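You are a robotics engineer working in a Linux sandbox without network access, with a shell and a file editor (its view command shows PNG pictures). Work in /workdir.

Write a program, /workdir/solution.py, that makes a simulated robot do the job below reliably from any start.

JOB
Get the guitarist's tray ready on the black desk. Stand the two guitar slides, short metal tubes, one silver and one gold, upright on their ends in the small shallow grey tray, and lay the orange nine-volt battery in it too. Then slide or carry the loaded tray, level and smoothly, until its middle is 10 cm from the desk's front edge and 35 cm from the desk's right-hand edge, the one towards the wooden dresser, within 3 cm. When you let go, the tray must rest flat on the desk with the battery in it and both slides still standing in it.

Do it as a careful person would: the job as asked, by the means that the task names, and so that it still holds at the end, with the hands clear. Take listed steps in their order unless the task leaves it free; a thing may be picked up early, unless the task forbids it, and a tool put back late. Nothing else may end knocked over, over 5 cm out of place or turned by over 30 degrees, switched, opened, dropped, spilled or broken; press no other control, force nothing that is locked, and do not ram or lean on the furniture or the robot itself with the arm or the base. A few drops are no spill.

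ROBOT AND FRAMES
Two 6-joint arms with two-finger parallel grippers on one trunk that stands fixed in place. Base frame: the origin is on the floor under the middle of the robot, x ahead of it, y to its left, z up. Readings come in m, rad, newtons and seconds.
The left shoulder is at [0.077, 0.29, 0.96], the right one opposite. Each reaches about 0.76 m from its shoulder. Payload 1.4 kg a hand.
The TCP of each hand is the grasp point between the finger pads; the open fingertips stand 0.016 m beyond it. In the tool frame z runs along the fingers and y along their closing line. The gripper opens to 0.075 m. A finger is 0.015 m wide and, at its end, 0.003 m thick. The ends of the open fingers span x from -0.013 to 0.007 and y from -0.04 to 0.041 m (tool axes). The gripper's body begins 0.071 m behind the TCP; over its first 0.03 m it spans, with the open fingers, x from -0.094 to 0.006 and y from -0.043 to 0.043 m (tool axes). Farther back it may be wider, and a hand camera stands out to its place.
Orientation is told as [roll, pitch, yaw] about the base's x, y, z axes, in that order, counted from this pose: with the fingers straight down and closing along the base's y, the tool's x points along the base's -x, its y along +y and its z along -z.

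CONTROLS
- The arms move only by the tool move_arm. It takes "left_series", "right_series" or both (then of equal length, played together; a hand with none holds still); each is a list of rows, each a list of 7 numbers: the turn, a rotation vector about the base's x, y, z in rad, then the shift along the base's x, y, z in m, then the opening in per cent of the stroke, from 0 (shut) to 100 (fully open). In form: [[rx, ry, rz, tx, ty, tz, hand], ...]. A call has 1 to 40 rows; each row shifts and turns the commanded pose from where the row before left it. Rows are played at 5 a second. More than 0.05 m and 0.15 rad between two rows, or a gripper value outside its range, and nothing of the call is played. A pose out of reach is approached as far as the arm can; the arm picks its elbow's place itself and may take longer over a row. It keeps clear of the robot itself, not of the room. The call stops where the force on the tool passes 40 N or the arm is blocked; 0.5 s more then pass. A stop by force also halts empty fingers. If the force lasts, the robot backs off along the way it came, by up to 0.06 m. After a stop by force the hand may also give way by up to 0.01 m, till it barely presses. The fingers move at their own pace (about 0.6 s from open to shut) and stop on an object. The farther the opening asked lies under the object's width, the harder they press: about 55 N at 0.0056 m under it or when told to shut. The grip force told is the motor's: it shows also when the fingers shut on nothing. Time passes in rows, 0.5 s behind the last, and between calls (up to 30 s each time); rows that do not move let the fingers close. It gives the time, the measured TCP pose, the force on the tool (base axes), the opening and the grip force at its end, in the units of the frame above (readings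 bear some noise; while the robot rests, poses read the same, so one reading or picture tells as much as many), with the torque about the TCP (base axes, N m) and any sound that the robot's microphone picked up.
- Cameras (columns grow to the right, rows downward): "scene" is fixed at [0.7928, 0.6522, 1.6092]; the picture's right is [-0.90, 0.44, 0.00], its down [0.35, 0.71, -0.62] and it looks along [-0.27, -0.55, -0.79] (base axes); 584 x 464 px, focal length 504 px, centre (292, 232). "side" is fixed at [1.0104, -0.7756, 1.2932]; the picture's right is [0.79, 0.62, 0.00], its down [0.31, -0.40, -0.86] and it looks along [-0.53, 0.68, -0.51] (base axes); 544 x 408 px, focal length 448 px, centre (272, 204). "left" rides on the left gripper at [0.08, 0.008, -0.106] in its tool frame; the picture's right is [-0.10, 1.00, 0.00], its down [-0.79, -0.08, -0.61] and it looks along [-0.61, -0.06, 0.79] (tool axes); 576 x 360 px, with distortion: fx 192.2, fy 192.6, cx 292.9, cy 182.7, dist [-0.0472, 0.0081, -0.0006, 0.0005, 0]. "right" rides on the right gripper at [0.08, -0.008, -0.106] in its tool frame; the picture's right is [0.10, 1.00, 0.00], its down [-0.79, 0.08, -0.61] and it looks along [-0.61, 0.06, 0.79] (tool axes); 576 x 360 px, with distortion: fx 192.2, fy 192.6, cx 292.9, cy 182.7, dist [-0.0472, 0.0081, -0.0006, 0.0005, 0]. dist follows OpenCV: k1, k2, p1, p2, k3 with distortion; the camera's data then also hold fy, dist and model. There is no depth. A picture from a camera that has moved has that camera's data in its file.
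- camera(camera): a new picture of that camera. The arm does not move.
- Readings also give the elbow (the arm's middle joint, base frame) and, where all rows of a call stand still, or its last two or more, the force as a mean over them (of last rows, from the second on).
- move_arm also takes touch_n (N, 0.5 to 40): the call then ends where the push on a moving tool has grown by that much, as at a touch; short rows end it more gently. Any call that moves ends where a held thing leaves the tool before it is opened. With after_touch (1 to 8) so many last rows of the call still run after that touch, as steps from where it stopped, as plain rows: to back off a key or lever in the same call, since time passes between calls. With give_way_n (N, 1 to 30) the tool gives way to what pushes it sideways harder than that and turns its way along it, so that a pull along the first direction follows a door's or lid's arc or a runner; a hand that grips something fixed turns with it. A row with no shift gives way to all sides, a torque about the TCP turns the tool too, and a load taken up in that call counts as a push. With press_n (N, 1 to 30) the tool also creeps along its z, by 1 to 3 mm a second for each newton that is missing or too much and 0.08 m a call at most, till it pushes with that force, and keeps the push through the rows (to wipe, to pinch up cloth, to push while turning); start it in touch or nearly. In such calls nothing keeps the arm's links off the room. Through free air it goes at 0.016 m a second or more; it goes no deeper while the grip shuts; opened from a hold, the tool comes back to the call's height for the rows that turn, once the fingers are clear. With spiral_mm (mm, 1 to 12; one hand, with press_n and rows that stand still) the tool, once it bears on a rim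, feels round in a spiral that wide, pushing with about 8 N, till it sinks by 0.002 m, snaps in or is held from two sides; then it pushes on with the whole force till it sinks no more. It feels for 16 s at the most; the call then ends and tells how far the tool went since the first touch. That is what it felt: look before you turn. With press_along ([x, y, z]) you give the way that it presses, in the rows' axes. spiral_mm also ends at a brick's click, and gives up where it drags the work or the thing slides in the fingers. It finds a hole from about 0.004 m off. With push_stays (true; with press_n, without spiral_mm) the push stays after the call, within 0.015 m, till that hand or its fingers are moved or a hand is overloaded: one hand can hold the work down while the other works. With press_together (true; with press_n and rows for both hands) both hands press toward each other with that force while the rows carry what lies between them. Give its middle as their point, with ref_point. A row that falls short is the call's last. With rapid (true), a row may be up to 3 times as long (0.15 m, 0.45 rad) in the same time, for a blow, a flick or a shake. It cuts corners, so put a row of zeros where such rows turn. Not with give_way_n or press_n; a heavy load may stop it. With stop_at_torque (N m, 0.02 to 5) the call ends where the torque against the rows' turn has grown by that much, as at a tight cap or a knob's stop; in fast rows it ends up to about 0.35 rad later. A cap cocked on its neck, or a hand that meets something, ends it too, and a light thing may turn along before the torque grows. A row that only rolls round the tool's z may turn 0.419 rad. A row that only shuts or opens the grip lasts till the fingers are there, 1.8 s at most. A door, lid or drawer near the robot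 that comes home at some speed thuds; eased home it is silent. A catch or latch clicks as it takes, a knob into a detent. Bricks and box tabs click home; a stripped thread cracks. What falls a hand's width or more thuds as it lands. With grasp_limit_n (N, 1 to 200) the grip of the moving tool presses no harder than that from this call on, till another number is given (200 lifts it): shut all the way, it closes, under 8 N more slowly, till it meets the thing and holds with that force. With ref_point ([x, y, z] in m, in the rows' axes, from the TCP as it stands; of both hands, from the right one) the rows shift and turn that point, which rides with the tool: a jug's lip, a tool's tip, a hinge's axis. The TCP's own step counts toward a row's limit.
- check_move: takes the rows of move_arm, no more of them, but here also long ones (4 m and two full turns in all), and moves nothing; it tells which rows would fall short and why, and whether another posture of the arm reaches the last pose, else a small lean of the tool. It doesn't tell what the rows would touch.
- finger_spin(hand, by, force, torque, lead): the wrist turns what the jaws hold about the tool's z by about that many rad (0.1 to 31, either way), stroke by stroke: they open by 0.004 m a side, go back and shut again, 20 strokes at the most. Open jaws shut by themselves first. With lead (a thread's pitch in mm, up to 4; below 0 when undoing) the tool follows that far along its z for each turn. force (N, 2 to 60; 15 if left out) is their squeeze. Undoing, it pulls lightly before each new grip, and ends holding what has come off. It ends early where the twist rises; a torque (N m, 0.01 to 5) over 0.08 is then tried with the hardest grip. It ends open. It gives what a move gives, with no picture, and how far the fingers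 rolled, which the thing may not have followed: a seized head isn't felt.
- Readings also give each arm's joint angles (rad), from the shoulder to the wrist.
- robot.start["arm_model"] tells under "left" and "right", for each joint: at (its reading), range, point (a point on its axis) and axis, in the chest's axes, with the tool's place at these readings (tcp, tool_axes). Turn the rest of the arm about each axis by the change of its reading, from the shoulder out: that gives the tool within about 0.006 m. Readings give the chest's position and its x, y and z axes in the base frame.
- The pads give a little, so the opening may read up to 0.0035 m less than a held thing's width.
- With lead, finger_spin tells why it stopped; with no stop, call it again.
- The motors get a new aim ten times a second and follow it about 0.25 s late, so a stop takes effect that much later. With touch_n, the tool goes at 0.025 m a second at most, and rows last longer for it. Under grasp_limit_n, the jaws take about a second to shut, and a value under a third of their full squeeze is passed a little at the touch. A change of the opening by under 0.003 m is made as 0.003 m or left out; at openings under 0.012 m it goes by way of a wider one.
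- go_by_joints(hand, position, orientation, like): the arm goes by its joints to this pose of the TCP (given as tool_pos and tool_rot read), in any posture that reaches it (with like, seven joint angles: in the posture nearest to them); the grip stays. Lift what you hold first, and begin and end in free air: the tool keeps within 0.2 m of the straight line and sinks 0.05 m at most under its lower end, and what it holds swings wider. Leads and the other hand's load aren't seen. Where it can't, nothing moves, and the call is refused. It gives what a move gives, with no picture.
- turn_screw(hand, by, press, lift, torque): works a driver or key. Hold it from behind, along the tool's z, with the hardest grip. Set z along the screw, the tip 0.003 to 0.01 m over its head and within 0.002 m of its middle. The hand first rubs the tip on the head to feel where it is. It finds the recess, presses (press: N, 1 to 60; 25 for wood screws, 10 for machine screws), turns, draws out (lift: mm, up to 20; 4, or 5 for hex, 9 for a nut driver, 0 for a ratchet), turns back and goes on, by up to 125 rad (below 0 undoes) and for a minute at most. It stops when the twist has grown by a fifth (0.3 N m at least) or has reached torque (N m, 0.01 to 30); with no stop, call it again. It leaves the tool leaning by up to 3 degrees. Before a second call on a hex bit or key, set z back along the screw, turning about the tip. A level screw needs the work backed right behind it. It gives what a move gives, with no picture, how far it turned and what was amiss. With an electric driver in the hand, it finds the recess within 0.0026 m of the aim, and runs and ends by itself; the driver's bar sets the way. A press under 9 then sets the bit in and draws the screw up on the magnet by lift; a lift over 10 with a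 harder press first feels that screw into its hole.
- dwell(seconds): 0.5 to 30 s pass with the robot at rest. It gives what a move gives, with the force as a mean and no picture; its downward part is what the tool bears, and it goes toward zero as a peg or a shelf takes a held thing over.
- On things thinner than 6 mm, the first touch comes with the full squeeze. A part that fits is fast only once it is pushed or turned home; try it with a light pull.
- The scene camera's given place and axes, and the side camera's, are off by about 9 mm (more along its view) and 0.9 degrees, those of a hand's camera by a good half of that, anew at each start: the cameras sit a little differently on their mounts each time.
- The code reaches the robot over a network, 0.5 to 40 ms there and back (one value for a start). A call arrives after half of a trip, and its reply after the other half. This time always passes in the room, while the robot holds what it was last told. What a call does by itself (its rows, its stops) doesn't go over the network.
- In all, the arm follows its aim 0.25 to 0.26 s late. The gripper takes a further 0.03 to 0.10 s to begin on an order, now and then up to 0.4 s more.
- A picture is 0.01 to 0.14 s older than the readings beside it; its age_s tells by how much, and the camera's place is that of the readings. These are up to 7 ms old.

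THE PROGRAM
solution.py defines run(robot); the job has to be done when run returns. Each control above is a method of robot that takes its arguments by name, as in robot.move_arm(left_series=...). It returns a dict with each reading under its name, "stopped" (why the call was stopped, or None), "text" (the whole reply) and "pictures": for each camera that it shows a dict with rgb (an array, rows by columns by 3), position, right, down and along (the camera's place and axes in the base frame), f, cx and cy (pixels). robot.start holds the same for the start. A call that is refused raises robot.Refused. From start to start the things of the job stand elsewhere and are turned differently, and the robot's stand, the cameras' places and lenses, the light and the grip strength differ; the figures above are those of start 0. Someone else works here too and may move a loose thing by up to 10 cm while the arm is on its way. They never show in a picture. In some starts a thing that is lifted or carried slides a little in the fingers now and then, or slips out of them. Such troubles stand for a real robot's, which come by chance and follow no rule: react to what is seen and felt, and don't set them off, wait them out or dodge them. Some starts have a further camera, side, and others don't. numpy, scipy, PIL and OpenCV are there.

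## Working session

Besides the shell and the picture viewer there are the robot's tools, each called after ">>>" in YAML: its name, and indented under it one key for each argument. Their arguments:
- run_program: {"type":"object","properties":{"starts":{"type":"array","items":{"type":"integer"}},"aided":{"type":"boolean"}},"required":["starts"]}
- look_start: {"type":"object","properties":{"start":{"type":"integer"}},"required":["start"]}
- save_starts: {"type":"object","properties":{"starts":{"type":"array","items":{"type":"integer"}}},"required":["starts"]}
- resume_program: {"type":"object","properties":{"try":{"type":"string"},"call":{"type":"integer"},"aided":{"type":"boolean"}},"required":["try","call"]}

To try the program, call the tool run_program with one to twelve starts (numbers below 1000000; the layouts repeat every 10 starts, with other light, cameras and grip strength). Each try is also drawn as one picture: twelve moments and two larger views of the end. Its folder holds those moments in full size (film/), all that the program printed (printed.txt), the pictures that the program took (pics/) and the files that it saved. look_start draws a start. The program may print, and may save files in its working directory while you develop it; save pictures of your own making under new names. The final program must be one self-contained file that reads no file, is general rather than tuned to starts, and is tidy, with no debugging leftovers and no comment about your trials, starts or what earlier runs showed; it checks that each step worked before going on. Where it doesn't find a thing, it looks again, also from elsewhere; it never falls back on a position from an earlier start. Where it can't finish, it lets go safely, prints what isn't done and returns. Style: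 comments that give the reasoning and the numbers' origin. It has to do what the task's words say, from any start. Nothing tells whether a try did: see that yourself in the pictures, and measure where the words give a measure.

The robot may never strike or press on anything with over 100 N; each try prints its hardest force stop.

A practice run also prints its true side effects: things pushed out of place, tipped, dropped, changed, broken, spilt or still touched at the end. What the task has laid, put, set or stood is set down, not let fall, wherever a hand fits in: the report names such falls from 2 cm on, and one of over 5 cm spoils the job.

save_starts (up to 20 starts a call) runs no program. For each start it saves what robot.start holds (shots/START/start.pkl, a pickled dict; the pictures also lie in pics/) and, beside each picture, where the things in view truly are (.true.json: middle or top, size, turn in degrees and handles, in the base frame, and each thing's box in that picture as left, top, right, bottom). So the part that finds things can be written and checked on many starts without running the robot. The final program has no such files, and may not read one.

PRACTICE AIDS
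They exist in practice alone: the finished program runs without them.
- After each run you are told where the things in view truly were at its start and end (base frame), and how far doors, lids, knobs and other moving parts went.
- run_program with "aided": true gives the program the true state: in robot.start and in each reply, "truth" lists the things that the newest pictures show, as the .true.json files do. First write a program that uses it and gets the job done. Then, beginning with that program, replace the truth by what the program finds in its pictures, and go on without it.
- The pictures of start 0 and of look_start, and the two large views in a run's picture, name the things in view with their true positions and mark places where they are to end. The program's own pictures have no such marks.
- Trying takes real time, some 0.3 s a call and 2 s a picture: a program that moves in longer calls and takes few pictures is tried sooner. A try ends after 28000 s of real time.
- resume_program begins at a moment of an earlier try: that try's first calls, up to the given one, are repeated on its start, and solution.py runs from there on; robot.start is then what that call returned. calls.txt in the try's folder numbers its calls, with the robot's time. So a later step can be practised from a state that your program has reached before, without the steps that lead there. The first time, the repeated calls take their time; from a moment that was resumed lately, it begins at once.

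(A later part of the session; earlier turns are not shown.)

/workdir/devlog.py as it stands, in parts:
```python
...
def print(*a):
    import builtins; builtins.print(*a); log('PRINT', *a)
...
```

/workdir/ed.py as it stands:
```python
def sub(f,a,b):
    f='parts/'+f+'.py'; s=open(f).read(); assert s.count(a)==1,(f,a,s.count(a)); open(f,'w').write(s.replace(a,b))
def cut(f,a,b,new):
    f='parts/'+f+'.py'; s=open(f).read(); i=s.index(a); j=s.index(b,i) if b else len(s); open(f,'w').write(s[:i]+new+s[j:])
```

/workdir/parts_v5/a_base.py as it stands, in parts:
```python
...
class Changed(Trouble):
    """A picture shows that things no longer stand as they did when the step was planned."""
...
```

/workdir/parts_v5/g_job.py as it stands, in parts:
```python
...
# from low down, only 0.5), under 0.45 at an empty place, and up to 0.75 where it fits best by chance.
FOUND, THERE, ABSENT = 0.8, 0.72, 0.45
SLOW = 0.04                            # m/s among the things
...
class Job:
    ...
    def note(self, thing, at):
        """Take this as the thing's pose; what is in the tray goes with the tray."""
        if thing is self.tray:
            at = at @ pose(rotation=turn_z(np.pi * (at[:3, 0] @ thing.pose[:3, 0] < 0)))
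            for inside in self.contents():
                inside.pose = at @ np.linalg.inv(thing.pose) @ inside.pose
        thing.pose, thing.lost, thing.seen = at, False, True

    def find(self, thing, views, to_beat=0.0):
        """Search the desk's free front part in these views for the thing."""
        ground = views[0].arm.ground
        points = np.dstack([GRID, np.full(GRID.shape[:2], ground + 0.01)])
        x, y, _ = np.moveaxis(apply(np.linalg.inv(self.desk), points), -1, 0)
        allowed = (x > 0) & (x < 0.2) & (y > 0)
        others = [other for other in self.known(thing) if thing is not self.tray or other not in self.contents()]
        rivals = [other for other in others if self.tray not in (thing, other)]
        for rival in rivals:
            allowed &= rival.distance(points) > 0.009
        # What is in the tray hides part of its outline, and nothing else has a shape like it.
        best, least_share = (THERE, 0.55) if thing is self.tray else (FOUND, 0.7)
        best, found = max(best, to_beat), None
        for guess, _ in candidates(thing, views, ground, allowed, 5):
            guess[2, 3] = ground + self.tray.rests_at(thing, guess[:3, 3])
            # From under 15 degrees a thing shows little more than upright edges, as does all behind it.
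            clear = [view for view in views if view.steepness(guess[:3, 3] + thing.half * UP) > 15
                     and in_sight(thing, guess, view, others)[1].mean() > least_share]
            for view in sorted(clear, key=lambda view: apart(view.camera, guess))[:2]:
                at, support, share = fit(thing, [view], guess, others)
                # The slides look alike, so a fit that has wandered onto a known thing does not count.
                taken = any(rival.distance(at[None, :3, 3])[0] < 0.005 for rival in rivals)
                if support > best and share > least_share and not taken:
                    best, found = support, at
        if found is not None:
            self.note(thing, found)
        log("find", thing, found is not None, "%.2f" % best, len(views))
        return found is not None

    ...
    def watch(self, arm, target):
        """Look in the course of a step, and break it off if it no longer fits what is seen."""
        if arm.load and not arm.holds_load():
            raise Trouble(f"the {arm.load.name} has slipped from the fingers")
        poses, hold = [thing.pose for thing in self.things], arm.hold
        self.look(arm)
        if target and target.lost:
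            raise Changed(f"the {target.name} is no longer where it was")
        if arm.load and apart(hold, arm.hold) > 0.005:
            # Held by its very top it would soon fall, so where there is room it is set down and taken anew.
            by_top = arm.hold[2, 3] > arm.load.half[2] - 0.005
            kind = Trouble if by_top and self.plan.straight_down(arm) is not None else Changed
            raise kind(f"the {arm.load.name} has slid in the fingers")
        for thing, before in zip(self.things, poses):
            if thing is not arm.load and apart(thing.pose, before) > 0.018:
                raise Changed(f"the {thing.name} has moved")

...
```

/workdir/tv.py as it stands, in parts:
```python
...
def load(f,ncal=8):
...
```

>>> run_program:
  starts: [170,171,172,173,174,175,176,177]
  aided: true

```text
start 170: the program ran to its end; ended at 318 s after 215 calls; force stops 0; side effects: none; picture: runs/019_start170/film.png
truly, at the start (base frame, m): guitar slide middle [0.576, 0.049, 0.785], turned -177.0 degrees; cell tray middle [0.563, -0.114, 0.767], turned -90.0 degrees; guitar slide middle [0.558, 0.172, 0.785], turned -59.0 degrees; nine volt battery middle [0.559, 0.114, 0.768], turned 97.0 degrees; desk top top [0.545, -0.015, 0.76], turned -90.0 degrees; click fader middle [0.705, -0.09, 0.802], slid to -0.0 (shut 0.0, open 0.1); fader controller play button middle [0.711, -0.189, 0.798], slid to -0.0 (shut 0.0, open 0.002)
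truly, at the end (base frame, m): guitar slide middle [0.578, -0.267, 0.789], turned -176.0 degrees; cell tray middle [0.558, -0.235, 0.767], turned -89.0 degrees; guitar slide middle [0.549, -0.255, 0.789], turned -89.0 degrees; nine volt battery middle [0.561, -0.205, 0.772], turned 7.0 degrees; desk top top [0.545, -0.015, 0.76], turned -90.0 degrees; fader controller play button middle [0.711, -0.189, 0.798], slid to -0.0 (shut 0.0, open 0.002); fader controller record button middle [0.722, -0.221, 0.799], slid to -0.0 (shut 0.0, open 0.002)
truly, parts that move: click fader slides from 0 (shut) to 100 (open) mm: -0 at the start, -0 to -0 on the way, -0 at the end; fader controller play button slides from 0 (shut) to 2 (open) mm: -0 at the start, -0 to -0 on the way, -0 at the end; fader controller record button slides from 0 (shut) to 2 (open) mm: -0 at the start, -0 to -0 on the way, -0 at the end; fader controller new button slides from 0 (shut) to 2 (open) mm: -0 at the start, -0 to -0 on the way, -0 at the end; desk pull-out board slides from 0 (shut) to 260 (open) mm: 0 at the start, 0 to 0 on the way, 0 at the end; keys fader slides from 0 (shut) to 100 (open) mm: 50 at the start, 50 to 50 on the way, 50 at the end; fader controller loop button slides from 0 (shut) to 2 (open) mm: -0 at the start, -0 to -0 on the way, -0 at the end; vocal fader slides from 0 (shut) to 100 (open) mm: 70 at the start, 70 to 70 on the way, 70 at the end
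the slide is no longer where it was
the battery has moved
Done: the loaded tray stands 0.6 cm from its place.
cpu 38.6

start 171: the program ran to its end; ended at 240 s after 152 calls; force stops 0; side effects: none; picture: runs/019_start171/film.png
truly, at the start (base frame, m): guitar slide middle [0.507, 0.071, 0.785], turned 50.0 degrees; cell tray middle [0.518, -0.138, 0.767], turned -90.0 degrees; guitar slide middle [0.503, 0.128, 0.785], turned -109.0 degrees; nine volt battery middle [0.5, 0.299, 0.768], turned -145.0 degrees; desk top top [0.495, -0.065, 0.76], turned -90.0 degrees; click fader middle [0.655, -0.141, 0.802], slid to -0.0 (shut 0.0, open 0.1); fader controller rewind button middle [0.668, -0.206, 0.799], slid to -0.0 (shut 0.0, open 0.002); fader controller play button middle [0.661, -0.239, 0.798], slid to -0.0 (shut 0.0, open 0.002); acoustic guitar low e tuning peg middle [0.26, -0.544, 1.045], turned to 0.0 degrees (shut -720.0, open 720.0); desk pull-out board middle [0.64, -0.05, 0.717], slid to 0.0 (shut 0.0, open 0.26); fader controller record button middle [0.672, -0.271, 0.799], slid to -0.0 (shut 0.0, open 0.002); bass fader middle [0.698, -0.066, 0.807], slid to 0.045 (shut 0.0, open 0.1); acoustic guitar a string tuning peg middle [0.269, -0.549, 1.084], turned to 0.0 degrees (shut -720.0, open 720.0); fader controller new button middle [0.69, 0.037, 0.802], slid to -0.0 (shut 0.0, open 0.002); keys fader middle [0.702, -0.041, 0.807], slid to 0.05 (shut 0.0, open 0.1); echo fader middle [0.714, -0.114, 0.808], slid to 0.06 (shut 0.0, open 0.1)
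truly, at the end (base frame, m): guitar slide middle [0.521, -0.318, 0.789], turned 52.0 degrees; cell tray middle [0.507, -0.28, 0.767], turned -91.0 degrees; guitar slide middle [0.492, -0.301, 0.789], turned -125.0 degrees; nine volt battery middle [0.51, -0.264, 0.772], turned 142.0 degrees; desk top top [0.495, -0.065, 0.76], turned -90.0 degrees; acoustic guitar low e tuning peg middle [0.26, -0.544, 1.045], turned to 0.0 degrees (shut -720.0, open 720.0); acoustic guitar a string tuning peg middle [0.269, -0.549, 1.084], turned to 0.0 degrees (shut -720.0, open 720.0); acoustic guitar d string tuning peg middle [0.279, -0.553, 1.124], turned to 0.0 degrees (shut -720.0, open 720.0); fader controller play button middle [0.661, -0.239, 0.798], slid to -0.0 (shut 0.0, open 0.002); fader controller record button middle [0.672, -0.271, 0.799], slid to -0.0 (shut 0.0, open 0.002); fader controller rewind button middle [0.668, -0.206, 0.799], slid to -0.0 (shut 0.0, open 0.002); click fader middle [0.655, -0.141, 0.802], slid to -0.0 (shut 0.0, open 0.1); fader controller marker button middle [0.708, -0.262, 0.803], slid to -0.0 (shut 0.0, open 0.002); fader controller stop button middle [0.707, -0.225, 0.803], slid to -0.0 (shut 0.0, open 0.002); laptop space bar middle [0.74, 0.336, 0.799], slid to -0.0 (shut 0.0, open 0.002); computer mouse middle [0.695, -0.482, 0.777], turned -82.0 degrees
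truly, parts that move: click fader slides from 0 (shut) to 100 (open) mm: -0 at the start, -0 to -0 on the way, -0 at the end; fader controller rewind button slides from 0 (shut) to 2 (open) mm: -0 at the start, -0 to -0 on the way, -0 at the end; fader controller play button slides from 0 (shut) to 2 (open) mm: -0 at the start, -0 to -0 on the way, -0 at the end; acoustic guitar low e tuning peg turns from -720 (shut) to 720 (open) degrees: 0 at the start, 0 to 0 on the way, 0 at the end; desk pull-out board slides from 0 (shut) to 260 (open) mm: 0 at the start, 0 to 0 on the way, 0 at the end; fader controller record button slides from 0 (shut) to 2 (open) mm: -0 at the start, -0 to -0 on the way, -0 at the end; bass fader slides from 0 (shut) to 100 (open) mm: 45 at the start, 45 to 45 on the way, 45 at the end; acoustic guitar a string tuning peg turns from -720 (shut) to 720 (open) degrees: 0 at the start, 0 to 0 on the way, 0 at the end
the tray has moved
Done: the loaded tray stands 0.3 cm from its place.
cpu 31.2

start 172: the program ran to its end; ended at 260 s after 179 calls; force stops 0; side effects: none; picture: runs/019_start172/film.png
truly, at the start (base frame, m): guitar slide middle [0.507, 0.05, 0.785], turned 29.0 degrees; cell tray middle [0.513, -0.18, 0.767], turned -90.0 degrees; guitar slide middle [0.498, 0.122, 0.785], turned 100.0 degrees; nine volt battery middle [0.473, 0.306, 0.768], turned 99.0 degrees; desk top top [0.495, -0.065, 0.76], turned -90.0 degrees; fader controller new button middle [0.69, 0.037, 0.802], slid to -0.0 (shut 0.0, open 0.002); fader controller loop button middle [0.719, 0.038, 0.805], slid to -0.0 (shut 0.0, open 0.002); vocal fader middle [0.72, 0.009, 0.809], slid to 0.07 (shut 0.0, open 0.1);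 acoustic guitar low e tuning peg middle [0.26, -0.544, 1.045], turned to 0.0 degrees (shut -720.0, open 720.0)
truly, at the end (base frame, m): guitar slide middle [0.522, -0.326, 0.789], turned 36.0 degrees; cell tray middle [0.511, -0.29, 0.767], turned -90.0 degrees; guitar slide middle [0.496, -0.308, 0.789], turned 25.0 degrees; nine volt battery middle [0.517, -0.272, 0.772], turned 144.0 degrees; desk top top [0.495, -0.065, 0.76], turned -90.0 degrees; acoustic guitar low e tuning peg middle [0.26, -0.544, 1.045], turned to 0.0 degrees (shut -720.0, open 720.0); acoustic guitar a string tuning peg middle [0.269, -0.549, 1.084], turned to 0.0 degrees (shut -720.0, open 720.0); acoustic guitar d string tuning peg middle [0.279, -0.553, 1.124], turned to 0.0 degrees (shut -720.0, open 720.0); fader controller play button middle [0.661, -0.239, 0.798], slid to -0.0 (shut 0.0, open 0.002); fader controller record button middle [0.672, -0.271, 0.799], slid to -0.0 (shut 0.0, open 0.002); fader controller rewind button middle [0.668, -0.206, 0.799], slid to -0.0 (shut 0.0, open 0.002); click fader middle [0.655, -0.141, 0.802], slid to -0.0 (shut 0.0, open 0.1); fader controller marker button middle [0.708, -0.262, 0.803], slid to -0.0 (shut 0.0, open 0.002); fader controller stop button middle [0.707, -0.225, 0.803], slid to -0.0 (shut 0.0, open 0.002); computer mouse middle [0.695, -0.482, 0.777], turned -82.0 degrees; laptop space bar middle [0.74, 0.336, 0.799], slid to -0.0 (shut 0.0, open 0.002)
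truly, parts that move: fader controller new button slides from 0 (shut) to 2 (open) mm: -0 at the start, -0 to -0 on the way, -0 at the end; fader controller loop button slides from 0 (shut) to 2 (open) mm: -0 at the start, -0 to -0 on the way, -0 at the end; vocal fader slides from 0 (shut) to 100 (open) mm: 70 at the start, 70 to 70 on the way, 70 at the end; acoustic guitar low e tuning peg turns from -720 (shut) to 720 (open) degrees: 0 at the start, 0 to 0 on the way, 0 at the end; acoustic guitar a string tuning peg turns from -720 (shut) to 720 (open) degrees: 0 at the start, 0 to 0 on the way, 0 at the end; acoustic guitar d string tuning peg turns from -720 (shut) to 720 (open) degrees: 0 at the start, 0 to 0 on the way, 0 at the end; fader controller play button slides from 0 (shut) to 2 (open) mm: -0 at the start, -0 to -0 on the way, -0 at the end; fader controller record button slides from 0 (shut) to 2 (open) mm: -0 at the start, -0 to -0 on the way, -0 at the end
the tray has moved
Done: the loaded tray stands 0.7 cm from its place.
cpu 33.8

start 173: the program ran to its end; ended at 278 s after 188 calls; force stops 0; side effects: none; picture: runs/019_start173/film.png
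truly, at the start (base frame, m): guitar slide middle [0.555, 0.094, 0.785], turned -159.0 degrees; cell tray middle [0.555, -0.005, 0.767], turned -90.0 degrees; guitar slide middle [0.56, 0.214, 0.785], turned -104.0 degrees; nine volt battery middle [0.541, 0.277, 0.768], turned -146.0 degrees; desk top top [0.545, -0.015, 0.76], turned -90.0 degrees; acoustic guitar low e tuning peg middle [0.31, -0.494, 1.045], turned to 0.0 degrees (shut -720.0, open 720.0)
truly, at the end (base frame, m): guitar slide middle [0.568, -0.269, 0.789], turned -155.0 degrees; cell tray middle [0.554, -0.232, 0.767], turned -89.0 degrees; guitar slide middle [0.545, -0.257, 0.789], turned -135.0 degrees; nine volt battery middle [0.553, -0.212, 0.772], turned 152.0 degrees; desk top top [0.545, -0.015, 0.76], turned -90.0 degrees; acoustic guitar low e tuning peg middle [0.31, -0.494, 1.045], turned to 0.0 degrees (shut -720.0, open 720.0); acoustic guitar a string tuning peg middle [0.319, -0.499, 1.084], turned to 0.0 degrees (shut -720.0, open 720.0); acoustic guitar d string tuning peg middle [0.329, -0.503, 1.124], turned to 0.0 degrees (shut -720.0, open 720.0); fader controller play button middle [0.711, -0.189, 0.798], slid to -0.0 (shut 0.0, open 0.002); fader controller record button middle [0.722, -0.221, 0.799], slid to -0.0 (shut 0.0, open 0.002)
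truly, parts that move: acoustic guitar low e tuning peg turns from -720 (shut) to 720 (open) degrees: 0 at the start, 0 to 0 on the way, 0 at the end; acoustic guitar a string tuning peg turns from -720 (shut) to 720 (open) degrees: 0 at the start, 0 to 0 on the way, 0 at the end; acoustic guitar d string tuning peg turns from -720 (shut) to 720 (open) degrees: 0 at the start, 0 to 0 on the way, 0 at the end; fader controller play button slides from 0 (shut) to 2 (open) mm: -0 at the start, -0 to -0 on the way, -0 at the end; fader controller record button slides from 0 (shut) to 2 (open) mm: -0 at the start, -0 to -0 on the way, -0 at the end; fader controller rewind button slides from 0 (shut) to 2 (open) mm: -0 at the start, -0 to -0 on the way, -0 at the end; fader controller new button slides from 0 (shut) to 2 (open) mm: -0 at the start, -0 to -0 on the way, -0 at the end; desk pull-out board slides from 0 (shut) to 260 (open) mm: 0 at the start, 0 to 0 on the way, 0 at the end
the slide has slid in the fingers
the slide has slid in the fingers
the slide is no longer where it was
Done: the loaded tray stands 0.7 cm from its place.
cpu 35.7

start 174: the program ran to its end; ended at 272 s after 178 calls; force stops 0; side effects: none; picture: runs/019_start174/film.png
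truly, at the start (base frame, m): guitar slide middle [0.505, 0.093, 0.785], turned -93.0 degrees; cell tray middle [0.508, -0.004, 0.767], turned -90.0 degrees; guitar slide middle [0.503, 0.16, 0.785], turned -131.0 degrees; nine volt battery middle [0.487, 0.214, 0.768], turned -6.0 degrees; desk top top [0.495, -0.015, 0.76], turned -90.0 degrees; click fader middle [0.655, -0.091, 0.802], slid to -0.0 (shut 0.0, open 0.1); fader controller play button middle [0.661, -0.189, 0.798], slid to -0.0 (shut 0.0, open 0.002); fader controller rewind button middle [0.668, -0.156, 0.799], slid to -0.0 (shut 0.0, open 0.002); acoustic guitar low e tuning peg middle [0.26, -0.494, 1.045], turned to 0.0 degrees (shut -720.0, open 720.0); acoustic guitar a string tuning peg middle [0.269, -0.499, 1.084], turned to 0.0 degrees (shut -720.0, open 720.0); fader controller record button middle [0.672, -0.221, 0.799], slid to -0.0 (shut 0.0, open 0.002); acoustic guitar d string tuning peg middle [0.279, -0.503, 1.124], turned to 0.0 degrees (shut -720.0, open 720.0); fader controller new button middle [0.69, 0.087, 0.802], slid to -0.0 (shut 0.0, open 0.002); desk pull-out board middle [0.64, 0.0, 0.717], slid to 0.0 (shut 0.0, open 0.26); bass fader middle [0.698, -0.016, 0.807], slid to 0.045 (shut 0.0, open 0.1); fader controller stop button middle [0.707, -0.175, 0.803], slid to -0.0 (shut 0.0, open 0.002)
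truly, at the end (base frame, m): guitar slide middle [0.515, -0.27, 0.789], turned -122.0 degrees; cell tray middle [0.504, -0.23, 0.767], turned -90.0 degrees; guitar slide middle [0.494, -0.246, 0.789], turned -153.0 degrees; nine volt battery middle [0.505, -0.2, 0.772], turned -5.0 degrees; desk top top [0.495, -0.015, 0.76], turned -90.0 degrees; acoustic guitar low e tuning peg middle [0.26, -0.494, 1.045], turned to 0.0 degrees (shut -720.0, open 720.0); acoustic guitar a string tuning peg middle [0.269, -0.499, 1.084], turned to 0.0 degrees (shut -720.0, open 720.0); acoustic guitar d string tuning peg middle [0.279, -0.503, 1.124], turned to 0.0 degrees (shut -720.0, open 720.0); acoustic guitar high e tuning peg middle [0.216, -0.599, 1.044], turned to -0.0 degrees (shut -720.0, open 720.0); acoustic guitar b string tuning peg middle [0.225, -0.603, 1.084], turned to -0.0 degrees (shut -720.0, open 720.0); acoustic guitar g string tuning peg middle [0.235, -0.608, 1.123], turned to -0.0 degrees (shut -720.0, open 720.0); fader controller record button middle [0.672, -0.221, 0.799], slid to -0.0 (shut 0.0, open 0.002); fader controller play button middle [0.661, -0.189, 0.798], slid to -0.0 (shut 0.0, open 0.002); fader controller rewind button middle [0.668, -0.156, 0.799], slid to -0.0 (shut 0.0, open 0.002); computer mouse middle [0.695, -0.432, 0.777], turned -82.0 degrees; fader controller marker button middle [0.708, -0.212, 0.803], slid to -0.0 (shut 0.0, open 0.002)
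truly, parts that move: click fader slides from 0 (shut) to 100 (open) mm: -0 at the start, -0 to -0 on the way, -0 at the end; fader controller play button slides from 0 (shut) to 2 (open) mm: -0 at the start, -0 to -0 on the way, -0 at the end; fader controller rewind button slides from 0 (shut) to 2 (open) mm: -0 at the start, -0 to -0 on the way, -0 at the end; acoustic guitar low e tuning peg turns from -720 (shut) to 720 (open) degrees: 0 at the start, 0 to 0 on the way, 0 at the end; acoustic guitar a string tuning peg turns from -720 (shut) to 720 (open) degrees: 0 at the start, 0 to 0 on the way, 0 at the end; fader controller record button slides from 0 (shut) to 2 (open) mm: -0 at the start, -0 to -0 on the way, -0 at the end; acoustic guitar d string tuning peg turns from -720 (shut) to 720 (open) degrees: 0 at the start, 0 to 0 on the way, 0 at the end; fader controller new button slides from 0 (shut) to 2 (open) mm: -0 at the start, -0 to -0 on the way, -0 at the end
the slide has slid in the fingers
the slide has slid in the fingers
Done: the loaded tray stands 0.6 cm from its place.
cpu 37.4

start 175: the program ran to its end; ended at 237 s after 149 calls; force stops 0; side effects: none; picture: runs/019_start175/film.png
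truly, at the start (base frame, m): guitar slide middle [0.511, -0.009, 0.785], turned 51.0 degrees; cell tray middle [0.495, -0.135, 0.767], turned -90.0 degrees; guitar slide middle [0.512, 0.099, 0.785], turned 37.0 degrees; nine volt battery middle [0.501, 0.213, 0.768], turned -19.0 degrees; desk top top [0.495, -0.115, 0.76], turned -90.0 degrees; click fader middle [0.655, -0.191, 0.802], slid to -0.0 (shut 0.0, open 0.1); acoustic guitar low e tuning peg middle [0.26, -0.594, 1.045], turned to 0.0 degrees (shut -720.0, open 720.0); fader controller new button middle [0.69, -0.013, 0.802], slid to -0.0 (shut 0.0, open 0.002); acoustic guitar a string tuning peg middle [0.269, -0.599, 1.084], turned to 0.0 degrees (shut -720.0, open 720.0); fader controller rewind button middle [0.668, -0.256, 0.799], slid to -0.0 (shut 0.0, open 0.002); fader controller play button middle [0.661, -0.289, 0.798], slid to -0.0 (shut 0.0, open 0.002)
truly, at the end (base frame, m): guitar slide middle [0.513, -0.367, 0.789], turned 57.0 degrees; cell tray middle [0.505, -0.334, 0.767], turned -91.0 degrees; guitar slide middle [0.49, -0.349, 0.789], turned 12.0 degrees; nine volt battery middle [0.507, -0.31, 0.772], turned -21.0 degrees; desk top top [0.495, -0.115, 0.76], turned -90.0 degrees; acoustic guitar low e tuning peg middle [0.26, -0.594, 1.045], turned to 0.0 degrees (shut -720.0, open 720.0); acoustic guitar a string tuning peg middle [0.269, -0.599, 1.084], turned to 0.0 degrees (shut -720.0, open 720.0); acoustic guitar d string tuning peg middle [0.279, -0.603, 1.124], turned to 0.0 degrees (shut -720.0, open 720.0); fader controller play button middle [0.661, -0.289, 0.798], slid to -0.0 (shut 0.0, open 0.002); fader controller record button middle [0.672, -0.321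, 0.799], slid to -0.0 (shut 0.0, open 0.002); fader controller rewind button middle [0.668, -0.256, 0.799], slid to -0.0 (shut 0.0, open 0.002); click fader middle [0.655, -0.191, 0.802], slid to -0.0 (shut 0.0, open 0.1); fader controller marker button middle [0.708, -0.312, 0.803], slid to -0.0 (shut 0.0, open 0.002); fader controller stop button middle [0.707, -0.275, 0.803], slid to -0.0 (shut 0.0, open 0.002); laptop space bar middle [0.74, 0.286, 0.799], slid to -0.0 (shut 0.0, open 0.002); master fader middle [0.728, -0.213, 0.809], slid to 0.072 (shut 0.0, open 0.1)
truly, parts that move: click fader slides from 0 (shut) to 100 (open) mm: -0 at the start, -0 to -0 on the way, -0 at the end; acoustic guitar low e tuning peg turns from -720 (shut) to 720 (open) degrees: 0 at the start, 0 to 0 on the way, 0 at the end; fader controller new button slides from 0 (shut) to 2 (open) mm: -0 at the start, -0 to -0 on the way, -0 at the end; acoustic guitar a string tuning peg turns from -720 (shut) to 720 (open) degrees: 0 at the start, 0 to 0 on the way, 0 at the end; fader controller rewind button slides from 0 (shut) to 2 (open) mm: -0 at the start, -0 to -0 on the way, -0 at the end; fader controller play button slides from 0 (shut) to 2 (open) mm: -0 at the start, -0 to -0 on the way, -0 at the end; acoustic guitar d string tuning peg turns from -720 (shut) to 720 (open) degrees: 0 at the start, 0 to 0 on the way, 0 at the end; fader controller record button slides from 0 (shut) to 2 (open) mm: -0 at the start, -0 to -0 on the way, -0 at the end
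the slide has slid in the fingers
the tray has moved
Done: the loaded tray stands 0.6 cm from its place.
cpu 32.2

start 176: the program ran to its end; ended at 261 s after 174 calls; force stops 0; side effects: none; picture: runs/019_start176/film.png
truly, at the start (base frame, m): guitar slide middle [0.521, 0.082, 0.785], turned -55.0 degrees; cell tray middle [0.511, -0.131, 0.767], turned -90.0 degrees; guitar slide middle [0.506, 0.157, 0.785], turned 15.0 degrees; nine volt battery middle [0.443, 0.262, 0.768], turned -54.0 degrees; desk top top [0.495, -0.015, 0.76], turned -90.0 degrees; click fader middle [0.655, -0.091, 0.802], slid to -0.0 (shut 0.0, open 0.1); fader controller rewind button middle [0.668, -0.156, 0.799], slid to -0.0 (shut 0.0, open 0.002); fader controller play button middle [0.661, -0.189, 0.798], slid to -0.0 (shut 0.0, open 0.002); acoustic guitar low e tuning peg middle [0.26, -0.494, 1.045], turned to 0.0 degrees (shut -720.0, open 720.0); fader controller record button middle [0.672, -0.221, 0.799], slid to -0.0 (shut 0.0, open 0.002); fader controller new button middle [0.69, 0.087, 0.802], slid to -0.0 (shut 0.0, open 0.002); desk pull-out board middle [0.64, 0.0, 0.717], slid to 0.0 (shut 0.0, open 0.26); bass fader middle [0.698, -0.016, 0.807], slid to 0.045 (shut 0.0, open 0.1); acoustic guitar a string tuning peg middle [0.269, -0.499, 1.084], turned to 0.0 degrees (shut -720.0, open 720.0); echo fader middle [0.714, -0.064, 0.808], slid to 0.06 (shut 0.0, open 0.1); fader controller stop button middle [0.707, -0.175, 0.803], slid to -0.0 (shut 0.0, open 0.002)
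truly, at the end (base frame, m): guitar slide middle [0.519, -0.265, 0.789], turned -56.0 degrees; cell tray middle [0.506, -0.229, 0.767], turned -90.0 degrees; guitar slide middle [0.492, -0.253, 0.789], turned -2.0 degrees; nine volt battery middle [0.509, -0.211, 0.772], turned -42.0 degrees; desk top top [0.495, -0.015, 0.76], turned -90.0 degrees; acoustic guitar low e tuning peg middle [0.26, -0.494, 1.045], turned to 0.0 degrees (shut -720.0, open 720.0); acoustic guitar a string tuning peg middle [0.269, -0.499, 1.084], turned to 0.0 degrees (shut -720.0, open 720.0); acoustic guitar d string tuning peg middle [0.279, -0.503, 1.124], turned to 0.0 degrees (shut -720.0, open 720.0); acoustic guitar high e tuning peg middle [0.216, -0.599, 1.044], turned to -0.0 degrees (shut -720.0, open 720.0); acoustic guitar b string tuning peg middle [0.225, -0.603, 1.084], turned to -0.0 degrees (shut -720.0, open 720.0); acoustic guitar g string tuning peg middle [0.235, -0.608, 1.123], turned to -0.0 degrees (shut -720.0, open 720.0); fader controller record button middle [0.672, -0.221, 0.799], slid to -0.0 (shut 0.0, open 0.002); fader controller play button middle [0.661, -0.189, 0.798], slid to -0.0 (shut 0.0, open 0.002); fader controller rewind button middle [0.668, -0.156, 0.799], slid to -0.0 (shut 0.0, open 0.002); computer mouse middle [0.695, -0.432, 0.777], turned -82.0 degrees; fader controller marker button middle [0.708, -0.212, 0.803], slid to -0.0 (shut 0.0, open 0.002)
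truly, parts that move: click fader slides from 0 (shut) to 100 (open) mm: -0 at the start, -0 to -0 on the way, -0 at the end; fader controller rewind button slides from 0 (shut) to 2 (open) mm: -0 at the start, -0 to -0 on the way, -0 at the end; fader controller play button slides from 0 (shut) to 2 (open) mm: -0 at the start, -0 to -0 on the way, -0 at the end; acoustic guitar low e tuning peg turns from -720 (shut) to 720 (open) degrees: 0 at the start, 0 to 0 on the way, 0 at the end; fader controller record button slides from 0 (shut) to 2 (open) mm: -0 at the start, -0 to -0 on the way, -0 at the end; fader controller new button slides from 0 (shut) to 2 (open) mm: -0 at the start, -0 to -0 on the way, -0 at the end; desk pull-out board slides from 0 (shut) to 260 (open) mm: 0 at the start, 0 to 0 on the way, 0 at the end; bass fader slides from 0 (shut) to 100 (open) mm: 45 at the start, 45 to 45 on the way, 45 at the end
the battery is no longer where it was
the tray is no longer where it was
Done: the loaded tray stands 0.4 cm from its place.
cpu 37.0

start 177: the program ran to its end; ended at 392 s after 253 calls; force stops 0; side effects: none; picture: runs/019_start177/film.png
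truly, at the start (base frame, m): guitar slide middle [0.502, -0.003, 0.785], turned 123.0 degrees; cell tray middle [0.5, -0.184, 0.767], turned -90.0 degrees; guitar slide middle [0.495, 0.075, 0.785], turned -71.0 degrees; nine volt battery middle [0.436, 0.31, 0.768], turned 112.0 degrees; desk top top [0.495, -0.065, 0.76], turned -90.0 degrees; click fader middle [0.655, -0.141, 0.802], slid to -0.0 (shut 0.0, open 0.1); acoustic guitar low e tuning peg middle [0.26, -0.544, 1.045], turned to 0.0 degrees (shut -720.0, open 720.0); fader controller new button middle [0.69, 0.037, 0.802], slid to -0.0 (shut 0.0, open 0.002); fader controller rewind button middle [0.668, -0.206, 0.799], slid to -0.0 (shut 0.0, open 0.002); fader controller play button middle [0.661, -0.239, 0.798], slid to -0.0 (shut 0.0, open 0.002); acoustic guitar a string tuning peg middle [0.269, -0.549, 1.084], turned to 0.0 degrees (shut -720.0, open 720.0); desk pull-out board middle [0.64, -0.05, 0.717], slid to 0.0 (shut 0.0, open 0.26); fader controller record button middle [0.672, -0.271, 0.799], slid to -0.0 (shut 0.0, open 0.002); acoustic guitar d string tuning peg middle [0.279, -0.553, 1.124], turned to 0.0 degrees (shut -720.0, open 720.0); bass fader middle [0.698, -0.066, 0.807], slid to 0.045 (shut 0.0, open 0.1); fader controller loop button middle [0.719, 0.038, 0.805], slid to -0.0 (shut 0.0, open 0.002)
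truly, at the end (base frame, m): guitar slide middle [0.518, -0.318, 0.789], turned 47.0 degrees; cell tray middle [0.506, -0.28, 0.767], turned -90.0 degrees; guitar slide middle [0.496, -0.303, 0.789], turned -143.0 degrees; nine volt battery middle [0.506, -0.252, 0.772], turned -6.0 degrees; desk top top [0.495, -0.065, 0.76], turned -90.0 degrees; acoustic guitar low e tuning peg middle [0.26, -0.544, 1.045], turned to 0.0 degrees (shut -720.0, open 720.0); acoustic guitar a string tuning peg middle [0.269, -0.549, 1.084], turned to 0.0 degrees (shut -720.0, open 720.0); acoustic guitar d string tuning peg middle [0.279, -0.553, 1.124], turned to 0.0 degrees (shut -720.0, open 720.0); acoustic guitar high e tuning peg middle [0.216, -0.649, 1.044], turned to -0.0 degrees (shut -720.0, open 720.0); acoustic guitar b string tuning peg middle [0.225, -0.653, 1.084], turned to -0.0 degrees (shut -720.0, open 720.0); acoustic guitar g string tuning peg middle [0.235, -0.658, 1.123], turned to -0.0 degrees (shut -720.0, open 720.0); fader controller play button middle [0.661, -0.239, 0.798], slid to -0.0 (shut 0.0, open 0.002); fader controller record button middle [0.672, -0.271, 0.799], slid to -0.0 (shut 0.0, open 0.002); fader controller rewind button middle [0.668, -0.206, 0.799], slid to -0.0 (shut 0.0, open 0.002); click fader middle [0.655, -0.141, 0.802], slid to -0.0 (shut 0.0, open 0.1); fader controller marker button middle [0.708, -0.262, 0.803], slid to -0.0 (shut 0.0, open 0.002)
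truly, parts that move: click fader slides from 0 (shut) to 100 (open) mm: -0 at the start, -0 to -0 on the way, -0 at the end; acoustic guitar low e tuning peg turns from -720 (shut) to 720 (open) degrees: 0 at the start, 0 to 0 on the way, 0 at the end; fader controller new button slides from 0 (shut) to 2 (open) mm: -0 at the start, -0 to -0 on the way, -0 at the end; fader controller rewind button slides from 0 (shut) to 2 (open) mm: -0 at the start, -0 to -0 on the way, -0 at the end; fader controller play button slides from 0 (shut) to 2 (open) mm: -0 at the start, -0 to -0 on the way, -0 at the end; acoustic guitar a string tuning peg turns from -720 (shut) to 720 (open) degrees: 0 at the start, 0 to 0 on the way, 0 at the end; desk pull-out board slides from 0 (shut) to 260 (open) mm: 0 at the start, 0 to 0 on the way, 0 at the end; fader controller record button slides from 0 (shut) to 2 (open) mm: -0 at the start, -0 to -0 on the way, -0 at the end
the tray is no longer where it was
the right arm was stopped: stopped in row 14 (right hand): the held thing left the tool; the commanded pose is now the measured one
the tray is no longer where it was
Done: the loaded tray stands 0.6 cm from its place.
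cpu 57.0
```

```bash
cd /workdir; python3 ev.py 019 | cut -c1-700; echo; awk -F'[][ ]' '$2>=35' runs/019_start177/dev.txt | grep -v " see \|close_in\|held " | cut -c1-130 | head -90
```

```text
019_start170 215 133 moved battery [ 53. -26.   0.] tilt 0; [74 111s] > JOLT slide [-45.  48.   0.]; [78 122s] > the slide is no longer where it was; [137 200s] > the battery has moved
019_start171 152 116 held battery dz -7 tilt 2 z 0.791 w 25.0; [127 196s] > JOLT tray [-50. -21.   0.]; [133 209s] > the tray has moved
019_start172 179 [154 224s] > JOLT tray [-17. -72.   0.]; [158 230s] > the tray has moved
019_start173 188 50 held r slide dz -12 tilt 2 z 0.793 w 23.5; 53 held r slide dz -16 tilt 1 z 0.789 w 23.5; [52 89s] > the slide has slid in the fingers; [55 92s] > the slide has slid in the fingers; [65 103s] > JOLT slide [-44. -56.   0.]; [69 115s] > the slide is no longer where it was
019_start174 178 44 held r slide dz -27 tilt 1 z 0.786 w 23.2; 88 held r slide dz -28 tilt 1 z 0.786 w 23.2; [43 80s] > JOLT tray [-23.  51.   0.]; [45 82s] > the slide has slid in the fingers; [89 139s] > the slide has slid in the fingers
019_start175 149 [41 76s] > JOLT tray [-40. -32.   0.]; [44 79s] > the slide has slid in the fingers; [46 83s] > the tray has moved
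019_start176 174 104 moved battery [  3. -83.   0.] tilt 0; [105 166s] > the battery is no longer where it was; [149 217s] > JOLT tray [30. 70.  0.]; [153 230s] > the tray is no longer where it was
019_start177 253 46 held r slide dz -29 tilt 1 z 0.785 w 23.4; 46 moved ll tray [-23. -63.   0.] tilt 0; 51 STOP stopped in row 14 (right hand): the held thing left the tool; the comm; 51 held r slide dz -26 tilt 0 z 0.785 w 0.0; 52 held r slide dz -39 tilt 0 z 0.785 w 0.0; 53 held r slide dz -59 tilt 0 z 0.785 w 0.0; [47 86s] > the tray is no longer where it was; [51 94s] > the right arm was stopped: stopped in row 14 (right hand): the held thing left the tool; the commanded pose is now the measured one; [64 115s] > JOLT tray [26. 83.  0.]; [68 119s] > the tray is no longer where it was

[43 80s] grip slide(504 -3 783|36) err(1 1 -2) tilt 0 width 24.1
[43 80s] put 7.7 [-39. -12.]
[47 86s] find tray(497 -185 767|90) err(20 62 -0) tilt 0 False 0.72 1
[47 86s] PRINT the tray is no longer where it was
[48 86s] find tray?(497 -185 767|90) err(20 62 -0) tilt 0 False 0.72 1
[48 86s] put 7.8 [-39. -12.]
[50 89s] find tray?(497 -185 767|90) err(20 62 -0) tilt 0 False 0.72 1
[55 99s] find tray?(497 -185 767|90) err(20 62 -0) tilt 0 False 0.72 1
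[57 103s] find tray(478 -247 765|90) err(1 0 -2) tilt 0 True 0.98 1
[57 103s] transfer slide direct 6.5 pick 6.7 put 7.3 right
[64 115s] grip slide(502 -20 782|30) err(-0 1 -3) tilt 0 width 23.8
[64 115s] PRINT JOLT tray [26. 83.  0.]
[64 115s] put 7.7 [-39. -12.]
[68 119s] find tray(503 -163 765|90) err(26 84 -2) tilt 0 False 0.72 1
[68 119s] PRINT the tray is no longer where it was
[69 119s] find tray?(503 -163 765|90) err(26 84 -2) tilt 0 False 0.72 1
[69 119s] put 6.9 [-33.  -9.]
[71 124s] find tray?(503 -163 765|90) err(26 84 -2) tilt 0 False 0.72 1
[74 128s] lower [-0.2  0.1  1.2]
[76 130s] lowered [0.3 0.4 0.6]
[81 136s] find tray(585 111 765|126) err(108 358 -2) tilt 0 True 0.76 1
[81 136s] transfer slide direct 5.1 pick 7.1 put 5.1 left
[85 148s] find tray(585 111 765|126) err(108 358 -2) tilt 0 False 0.72 1
[88 151s] find tray?(585 111 765|126) err(108 358 -2) tilt 0 False 0.72 1
[90 154s] find tray?(585 111 765|126) err(108 358 -2) tilt 0 False 0.72 1
[91 156s] grip slide(494 72 783|-30) err(-1 -3 -2) tilt 0 width 23.7
[92 156s] find tray?(585 111 765|126) err(108 358 -2) tilt 0 False 0.72 1
[92 156s] put 7.4 [-36. -12.]
[94 158s] find tray?(585 111 765|126) err(108 358 -2) tilt 0 False 0.72 1
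[98 163s] find tray?(585 111 765|126) err(108 358 -2) tilt 0 False 0.72 1
[98 163s] find slide(501 -33 782|36) err(1 -7 -3) tilt 0 False 0.85 1
[101 168s] lower [0.8 0.5 2.5]
[103 170s] lowered [-0.8  1.2  0.3]
[108 176s] find tray(473 -251 765|91) err(-4 -4 -2) tilt 0 True 1.13 1
[108 176s] transfer slide direct 6.6 pick 6.7 put 7.3 right
[118 194s] grip slide(500 -24 784|30) err(-1 2 -1) tilt 0 width 24.1
[118 194s] put 7.8 [-39. -12.]
[131 214s] lower [ 0.3 -0.2  1.2]
[133 217s] lowered [-0.3 -0.2 -1. ]
[138 222s] transfer slide direct 5.1 pick 6.7 put 6.9 right
[151 241s] grip slide(503 75 782|42) err(2 0 -3) tilt 1 width 23.6
[151 241s] put 7.1 [-21.  15.]
[172 270s] lower [ 0.6 -0.4  0.5]
[174 273s] lowered [-0.9  0.4 -1.9]
[179 279s] transfer battery direct -1000.6 pick 7.4 put 7.4 right
[194 300s] grip battery(441 310 765|112) err(4 4 -4) tilt 0 width 47.3
[201 316s] lower [-0.1  0.9  1.6]
[203 318s] lowered [-2.4  1.7 -1.2]
[211 331s] transfer battery direct 7.4 pick 7.4 put 7.4 right
[219 346s] grip battery(461 -88 767|48) err(-0 -1 -2) tilt 0 width 25.2
[219 346s] put 8.0 [27. -0.]
[230 363s] lower [1.2 0.4 0.4]
[231 364s] lowered [0.6 0.2 1.4]
[238 372s] pinch [('left', 1, -1000.3), ('left', 0.7, -1003.3), ('left', 0.4, -1006.3), ('right', 1, 7.7), ('right', 0.7, 4.7), ('
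[246 381s] grip tray(479 -246 763|90) err(2 1 -4) tilt 0 width 2.5
[247 384s] dragged width 2.5
[253 392s] PRINT Done: the loaded tray stands 0.6 cm from its place.
[253 392s] PRINT cpu 57.0
```

```bash
cd /workdir; python3 - <<'E'
import re,glob,collections
rows=collections.defaultdict(list)
for f in glob.glob('runs/01[3-9]*/dev.txt'):
    for l in open(f):
        m=re.search(r'find (\w+)\??\(.*err\((-?\d+) (-?\d+) (-?\d+)\).* True ([\d.]+) (\d+)',l)
        if m: rows[m[1],int(m[6])>1,abs(int(m[2]))+abs(int(m[3]))<16].append(float(m[5]))
for k,v in sorted(rows.items()): v=sorted(v); print(k,len(v),v[:10],v[-1])
E
python3 - <<'E'
from ed import *
sub('g_job','''        if target and target.lost:
            raise Changed(f"the {target.name} is no longer where it was")
        if arm.load and apart''','''        if arm.load and apart''')
sub('g_job','''            raise kind(f"the {arm.load.name} has slid in the fingers")
''','''            raise kind(f"the {arm.load.name} has slid in the fingers")
        if target and target.lost:
            raise Changed(f"the {target.name} is no longer where it was")
''')
sub('g_job','''            self.note(thing, found)
''','''            self.note(thing, found)
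            thing.seen = best > SURE       # a weak find has to be borne out by a further look
''')
sub('g_job','FOUND, THERE, ABSENT = 0.8, 0.72, 0.45','SURE, FOUND, THERE, ABSENT = 0.88, 0.8, 0.72, 0.45')
E
```

```text
('battery', False, False) 7 [0.82, 0.85, 0.85, 0.88, 0.88, 0.89, 0.9] 0.9
('battery', False, True) 8 [0.95, 1.05, 1.15, 1.16, 1.19, 1.2, 1.26, 1.32] 1.32
('battery', True, True) 43 [0.94, 1.02, 1.03, 1.04, 1.1, 1.1, 1.1, 1.11, 1.11, 1.14] 1.49
('slide', False, True) 4 [0.81, 1.05, 1.06, 1.11] 1.11
('slide', True, True) 86 [1.05, 1.05, 1.06, 1.07, 1.08, 1.1, 1.11, 1.11, 1.11, 1.11] 1.59
('tray', False, False) 1 [0.76] 0.76
('tray', False, True) 8 [0.78, 0.78, 0.89, 0.95, 0.98, 0.99, 1.02, 1.13] 1.13
('tray', True, True) 43 [0.91, 0.94, 0.95, 0.96, 0.96, 0.99, 0.99, 0.99, 0.99, 1.0] 1.23
```

```bash
cd /workdir; python3 - <<'E'
import re,glob,collections
for f in sorted(glob.glob('runs/01[3-9]*/dev.txt')):
    for l in open(f):
        m=re.search(r'find (\w+)\??\(.*err\((-?\d+) (-?\d+) (-?\d+)\).* True ([\d.]+) (\d+)',l)
        if m and abs(int(m[2]))+abs(int(m[3]))>=16: print(f[5:17],l.strip())
E
grep -n "battery" runs/019_start176/dev.txt | sed -n 1,40p | cut -c1-120
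```

```text
014_start123 [141 214s] find battery(552 -216 762|18) err(12 -32 -16) tilt 22 True 0.89 1
014_start123 [147 223s] find battery(547 -193 764|168) err(7 -9 -14) tilt 22 True 0.88 1
015_start123 [126 191s] find battery(571 43 761|2) err(20 -0 -16) tilt 90 True 0.85 1
015_start123 [142 210s] find battery(580 41 763|-0) err(29 -2 -14) tilt 90 True 0.90 1
015_start123 [224 304s] find battery(630 74 763|91) err(36 38 -14) tilt 90 True 0.82 1
015_start123 [227 309s] find battery(617 30 767|163) err(23 -6 -10) tilt 90 True 0.88 1
015_start123 [248 336s] find battery(656 82 762|91) err(58 47 -15) tilt 90 True 0.85 1
019_start177 [81 136s] find tray(585 111 765|126) err(108 358 -2) tilt 0 True 0.76 1
7:[34 47s] find battery(442 264 765|127) err(-1 2 -3) tilt 0 True 1.21 16
11:[37 75s] see battery(438 268 767|126) err(-5 6 -1) tilt 0 1.16 1.00 
15:[40 77s] see battery(439 269 768|126) err(-4 7 -0) tilt 0 1.15 1.00 
18:[42 79s] see battery(440 272 767|126) err(-3 10 -1) tilt 0 1.06 1.00 
21:[45 81s] see battery(442 274 768|126) err(-1 12 -0) tilt 0 1.07 1.00 
28:[49 86s] see battery(440 271 768|125) err(-3 9 -0) tilt 0 1.12 1.00 
76:[102 156s] transfer battery direct 4.7 pick 7.4 put 7.1 right
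77:[105 166s] see battery(440 271 768|125) err(-6 92 -0) tilt 0 0.11 1.00 
78:[105 166s] find battery(440 271 768|125) err(-6 92 -0) tilt 0 False 0.80 1
79:[105 166s] PRINT the battery is no longer where it was
80:[109 171s] see battery?(440 271 768|125) err(-6 92 -0) tilt 0 0.09 1.00 
81:[109 171s] find battery(447 180 765|123) err(1 1 -3) tilt 0 True 0.95 1
82:[109 171s] transfer battery direct 4.7 pick 7.4 put 7.1 right
83:[114 179s] see battery(447 177 764|125) err(1 -2 -4) tilt 0 1.19 1.00 
85:[116 181s] see battery(447 178 764|126) err(1 -1 -4) tilt 0 1.23 1.00 
87:[119 184s] see battery(449 177 764|125) err(3 -2 -4) tilt 0 1.21 1.00 
89:[120 185s] grip battery(449 177 764|125) err(5 -1 -5) tilt 0 width 25.2
92:[122 187s] see battery(447 177 793|126) err(2 -1 -5) tilt 0
94:[124 193s] see battery(495 -42 791|136) err(2 -2 -4) tilt 0
97:[126 196s] see battery(502 -73 791|138) err(2 -1 -4) tilt 0
100:[128 198s] see battery(510 -108 791|139) err(2 -1 -3) tilt 0
103:[130 199s] see battery(514 -109 789|139) err(4 1 -3) tilt 0
107:[133 201s] see battery(516 -106 791|139) err(4 0 -2) tilt 0
111:[138 205s] see battery(517 -111 789|139) err(3 -1 -2) tilt 0
115:[140 206s] see battery(515 -112 787|139) err(2 -2 -2) tilt 0
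123:[149 217s] see battery(516 -113 770|138) err(1 0 -2) tilt 0 1.25 1.00 
132:[157 236s] see battery(511 -114 766|138) err(-4 -1 -6) tilt 0 1.26 1.00 
137:[160 242s] see battery(515 -115 766|138) err(-0 -2 -6) tilt 0 1.22 1.00 
142:[162 243s] see battery(514 -114 767|138) err(-1 -1 -5) tilt 0 1.19 1.00 
145:[164 245s] see battery(516 -115 767|138) err(1 -2 -5) tilt 0 1.10 0.74 
148:[166 246s] see battery(516 -113 767|138) err(1 -0 -5) tilt 0 1.12 0.77 
155:[173 258s] see battery(507 -210 766|138) err(-2 1 -6) tilt 0 1.17 0.99 
```

```bash
cd /workdir; sed -i 's/SURE, FOUND, THERE, ABSENT = 0.88/SURE, FOUND, THERE, ABSENT = 0.9/' parts/g_job.py; python3 ev.py 017 | cut -c1-520; python3 tr.py 019_start177 43 53 | cut -c1-170; python3 tr.py 019_start174 43 50 | cut -c1-170
```

```text
017_start150 196 46 held r slide dz -26 tilt 0 z 0.787 w 23.8; 120 moved r slide [  4. -12.   3.] tilt 1; 122 moved r slide [ -1. -64.  -2.] tilt 0; 123 moved r slide [ 0. -4.  2.] tilt 1; 125 moved r slide [-6. -3.  0.] tilt 0; 128 moved r slide [ 1. -1.  5.] tilt 0; 130 moved r slide [ -3.   1. -18.] tilt 0; 133 moved r slide [ 5. -4.  0.] tilt 1; [47 78s] > the slide has slid in the fingers; [117 164s] > FAULT at -3
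017_start151 210 88 moved r slide [ 1. -3. 11.] tilt 2; 90 STOP stopped in row 11 (left hand): the held thing left the tool; the comma; 90 moved r slide [  2. -70. -21.] tilt 0; 128 moved battery [ -6. -63.   0.] tilt 0; 157 held battery dz -7 tilt 5 z 0.784 w 25.2; 171 moved r slide [ 3. -3.  0.] tilt 0; [82 130s] > FAULT at -9; [86 133s] > the slide has slid in the fingers; [90 139s] > the left arm was stopped: stopped in row 11 (left hand): the held thing left the tool; the commanded pose is now the measured one
017_start154 151 49 moved r slide [ 16. -99. -10.] tilt 1; [46 80s] > FAULT at -2; [50 87s] > the slide has slid in the fingers
017_start157 182 78 held r slide dz -25 tilt 2 z 0.785 w 23.3; 107 moved r slide [  1. -12.   0.] tilt 0; 107 moved ll tray [ -3. -13.   0.] tilt 0; 107 moved r slide [ -9. -15.   0.] tilt 2; 109 moved r slide [ 0. -2. 23.] tilt 1; 111 moved r slide [  5. -29.   1.] tilt 1; 113 moved r slide [  5. -61.   0.] tilt 1; 116 moved r slide [ 5. -3. -1.] tilt 2; 118 moved r slide [-4. -1. -2.] tilt 1; 120 moved r slide [  0.   0. -15.] tilt 1; [79 122s] > the slide has slid in the fingers; [104 152s] > FAULT at 10; [108 1
017_start159 262 80 moved r slide [ -1. -10.   0.] tilt 1; 82 moved r slide [-2.  1.  6.] tilt 2; 83 moved r slide [ 3. -3. -6.] tilt 7; 86 moved r slide [-1.  1. -7.] tilt 7; 88 moved r slide [ 3. -3. -2.] tilt 6; 89 moved r slide [-3.  3. -1.] tilt 0; [77 125s] > FAULT at -9; [81 128s] > the slide has slid in the fingers; [84 131s] > the slide has slid in the fingers; [111 173s] > the slide has slid in the fingers; [128 193s] > the right hand is held up by something; [133 198s] > the slide has moved; [226 327s] >
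43 r 1 tool [502.  -6. 790.] y36 l18 cmd-read [2. 1. 5.] reach 40 F [5. 4. 0.] ('slide', [503.0, -4.0, 785.0], 0)
44 r 5 tool [502.  -6. 817.] y36 l17 cmd-read [ 3.  2. 14.] reach 33 F [-0. -1. -3.] ('slide', [503.0, -4.0, 811.0], 1)
46 r 14 tool [ 504. -107.  820.] y44 l18 cmd-read [ 3. -2.  7.] reach 80 F [ 6.  2. -1.] ('slide', [506.0, -103.0, 785.0], 1)
49 r 4 tool [ 504. -110.  840.] y44 l18 cmd-read [ 6.  2. 13.] reach 75 F [ 1.  1. -2.] ('slide', [506.0, -106.0, 806.0], 1)
51 r 15 tool [498.  -9. 845.] y36 l18 cmd-read [0. 0. 0.] reach 35 F [2. 0. 0.] ('slide', [501.0, -20.0, 785.0], 0)
52 r 7 tool [498.  -9. 884.] y36 l18 cmd-read [1. 1. 8.] reach 23 F [-0. -1. -2.] ('slide', [501.0, -20.0, 785.0], 0)
53 r 5 tool [461. -36. 944.] y36 l18 cmd-read [-2. -2.  7.] reach 37 F [5. 5. 2.] ('slide', [501.0, -20.0, 785.0], 0)
43 l 1 tool [502.  92. 787.] y-24 l33 cmd-read [-2. -2. -4.] reach 126 F [-3.  2.  2.] ('slide', [505.0, 92.0, 785.0], 0)
44 l 5 tool [501.  92. 815.] y-24 l33 cmd-read [ 4. -4. 11.] reach 126 F [ 0. -1. -3.] ('slide', [503.0, 93.0, 786.0], 1)
47 l 2 tool [501.  92. 816.] y-24 l33 cmd-read [ 5. -4. 12.] reach 126 F [-0.  0. -2.] ('slide', [502.0, 94.0, 787.0], 1)
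48 l 4 tool [501.  92. 813.] y-24 l33 cmd-read [-1. -2. -6.] reach 126 F [-3.  2.  2.] ('slide', [503.0, 93.0, 785.0], 0)
49 l 2 tool [501.  92. 813.] y-24 l33 cmd-read [-0. -2. -5.] reach 126 F [-4.  2.  2.] ('slide', [503.0, 93.0, 785.0], 0)
50 l 1 tool [502.  92. 814.] y-24 l33 cmd-read [-0. -2. -6.] reach 126 F [-1.  0.  1.] ('slide', [503.0, 93.0, 785.0], 0)
```

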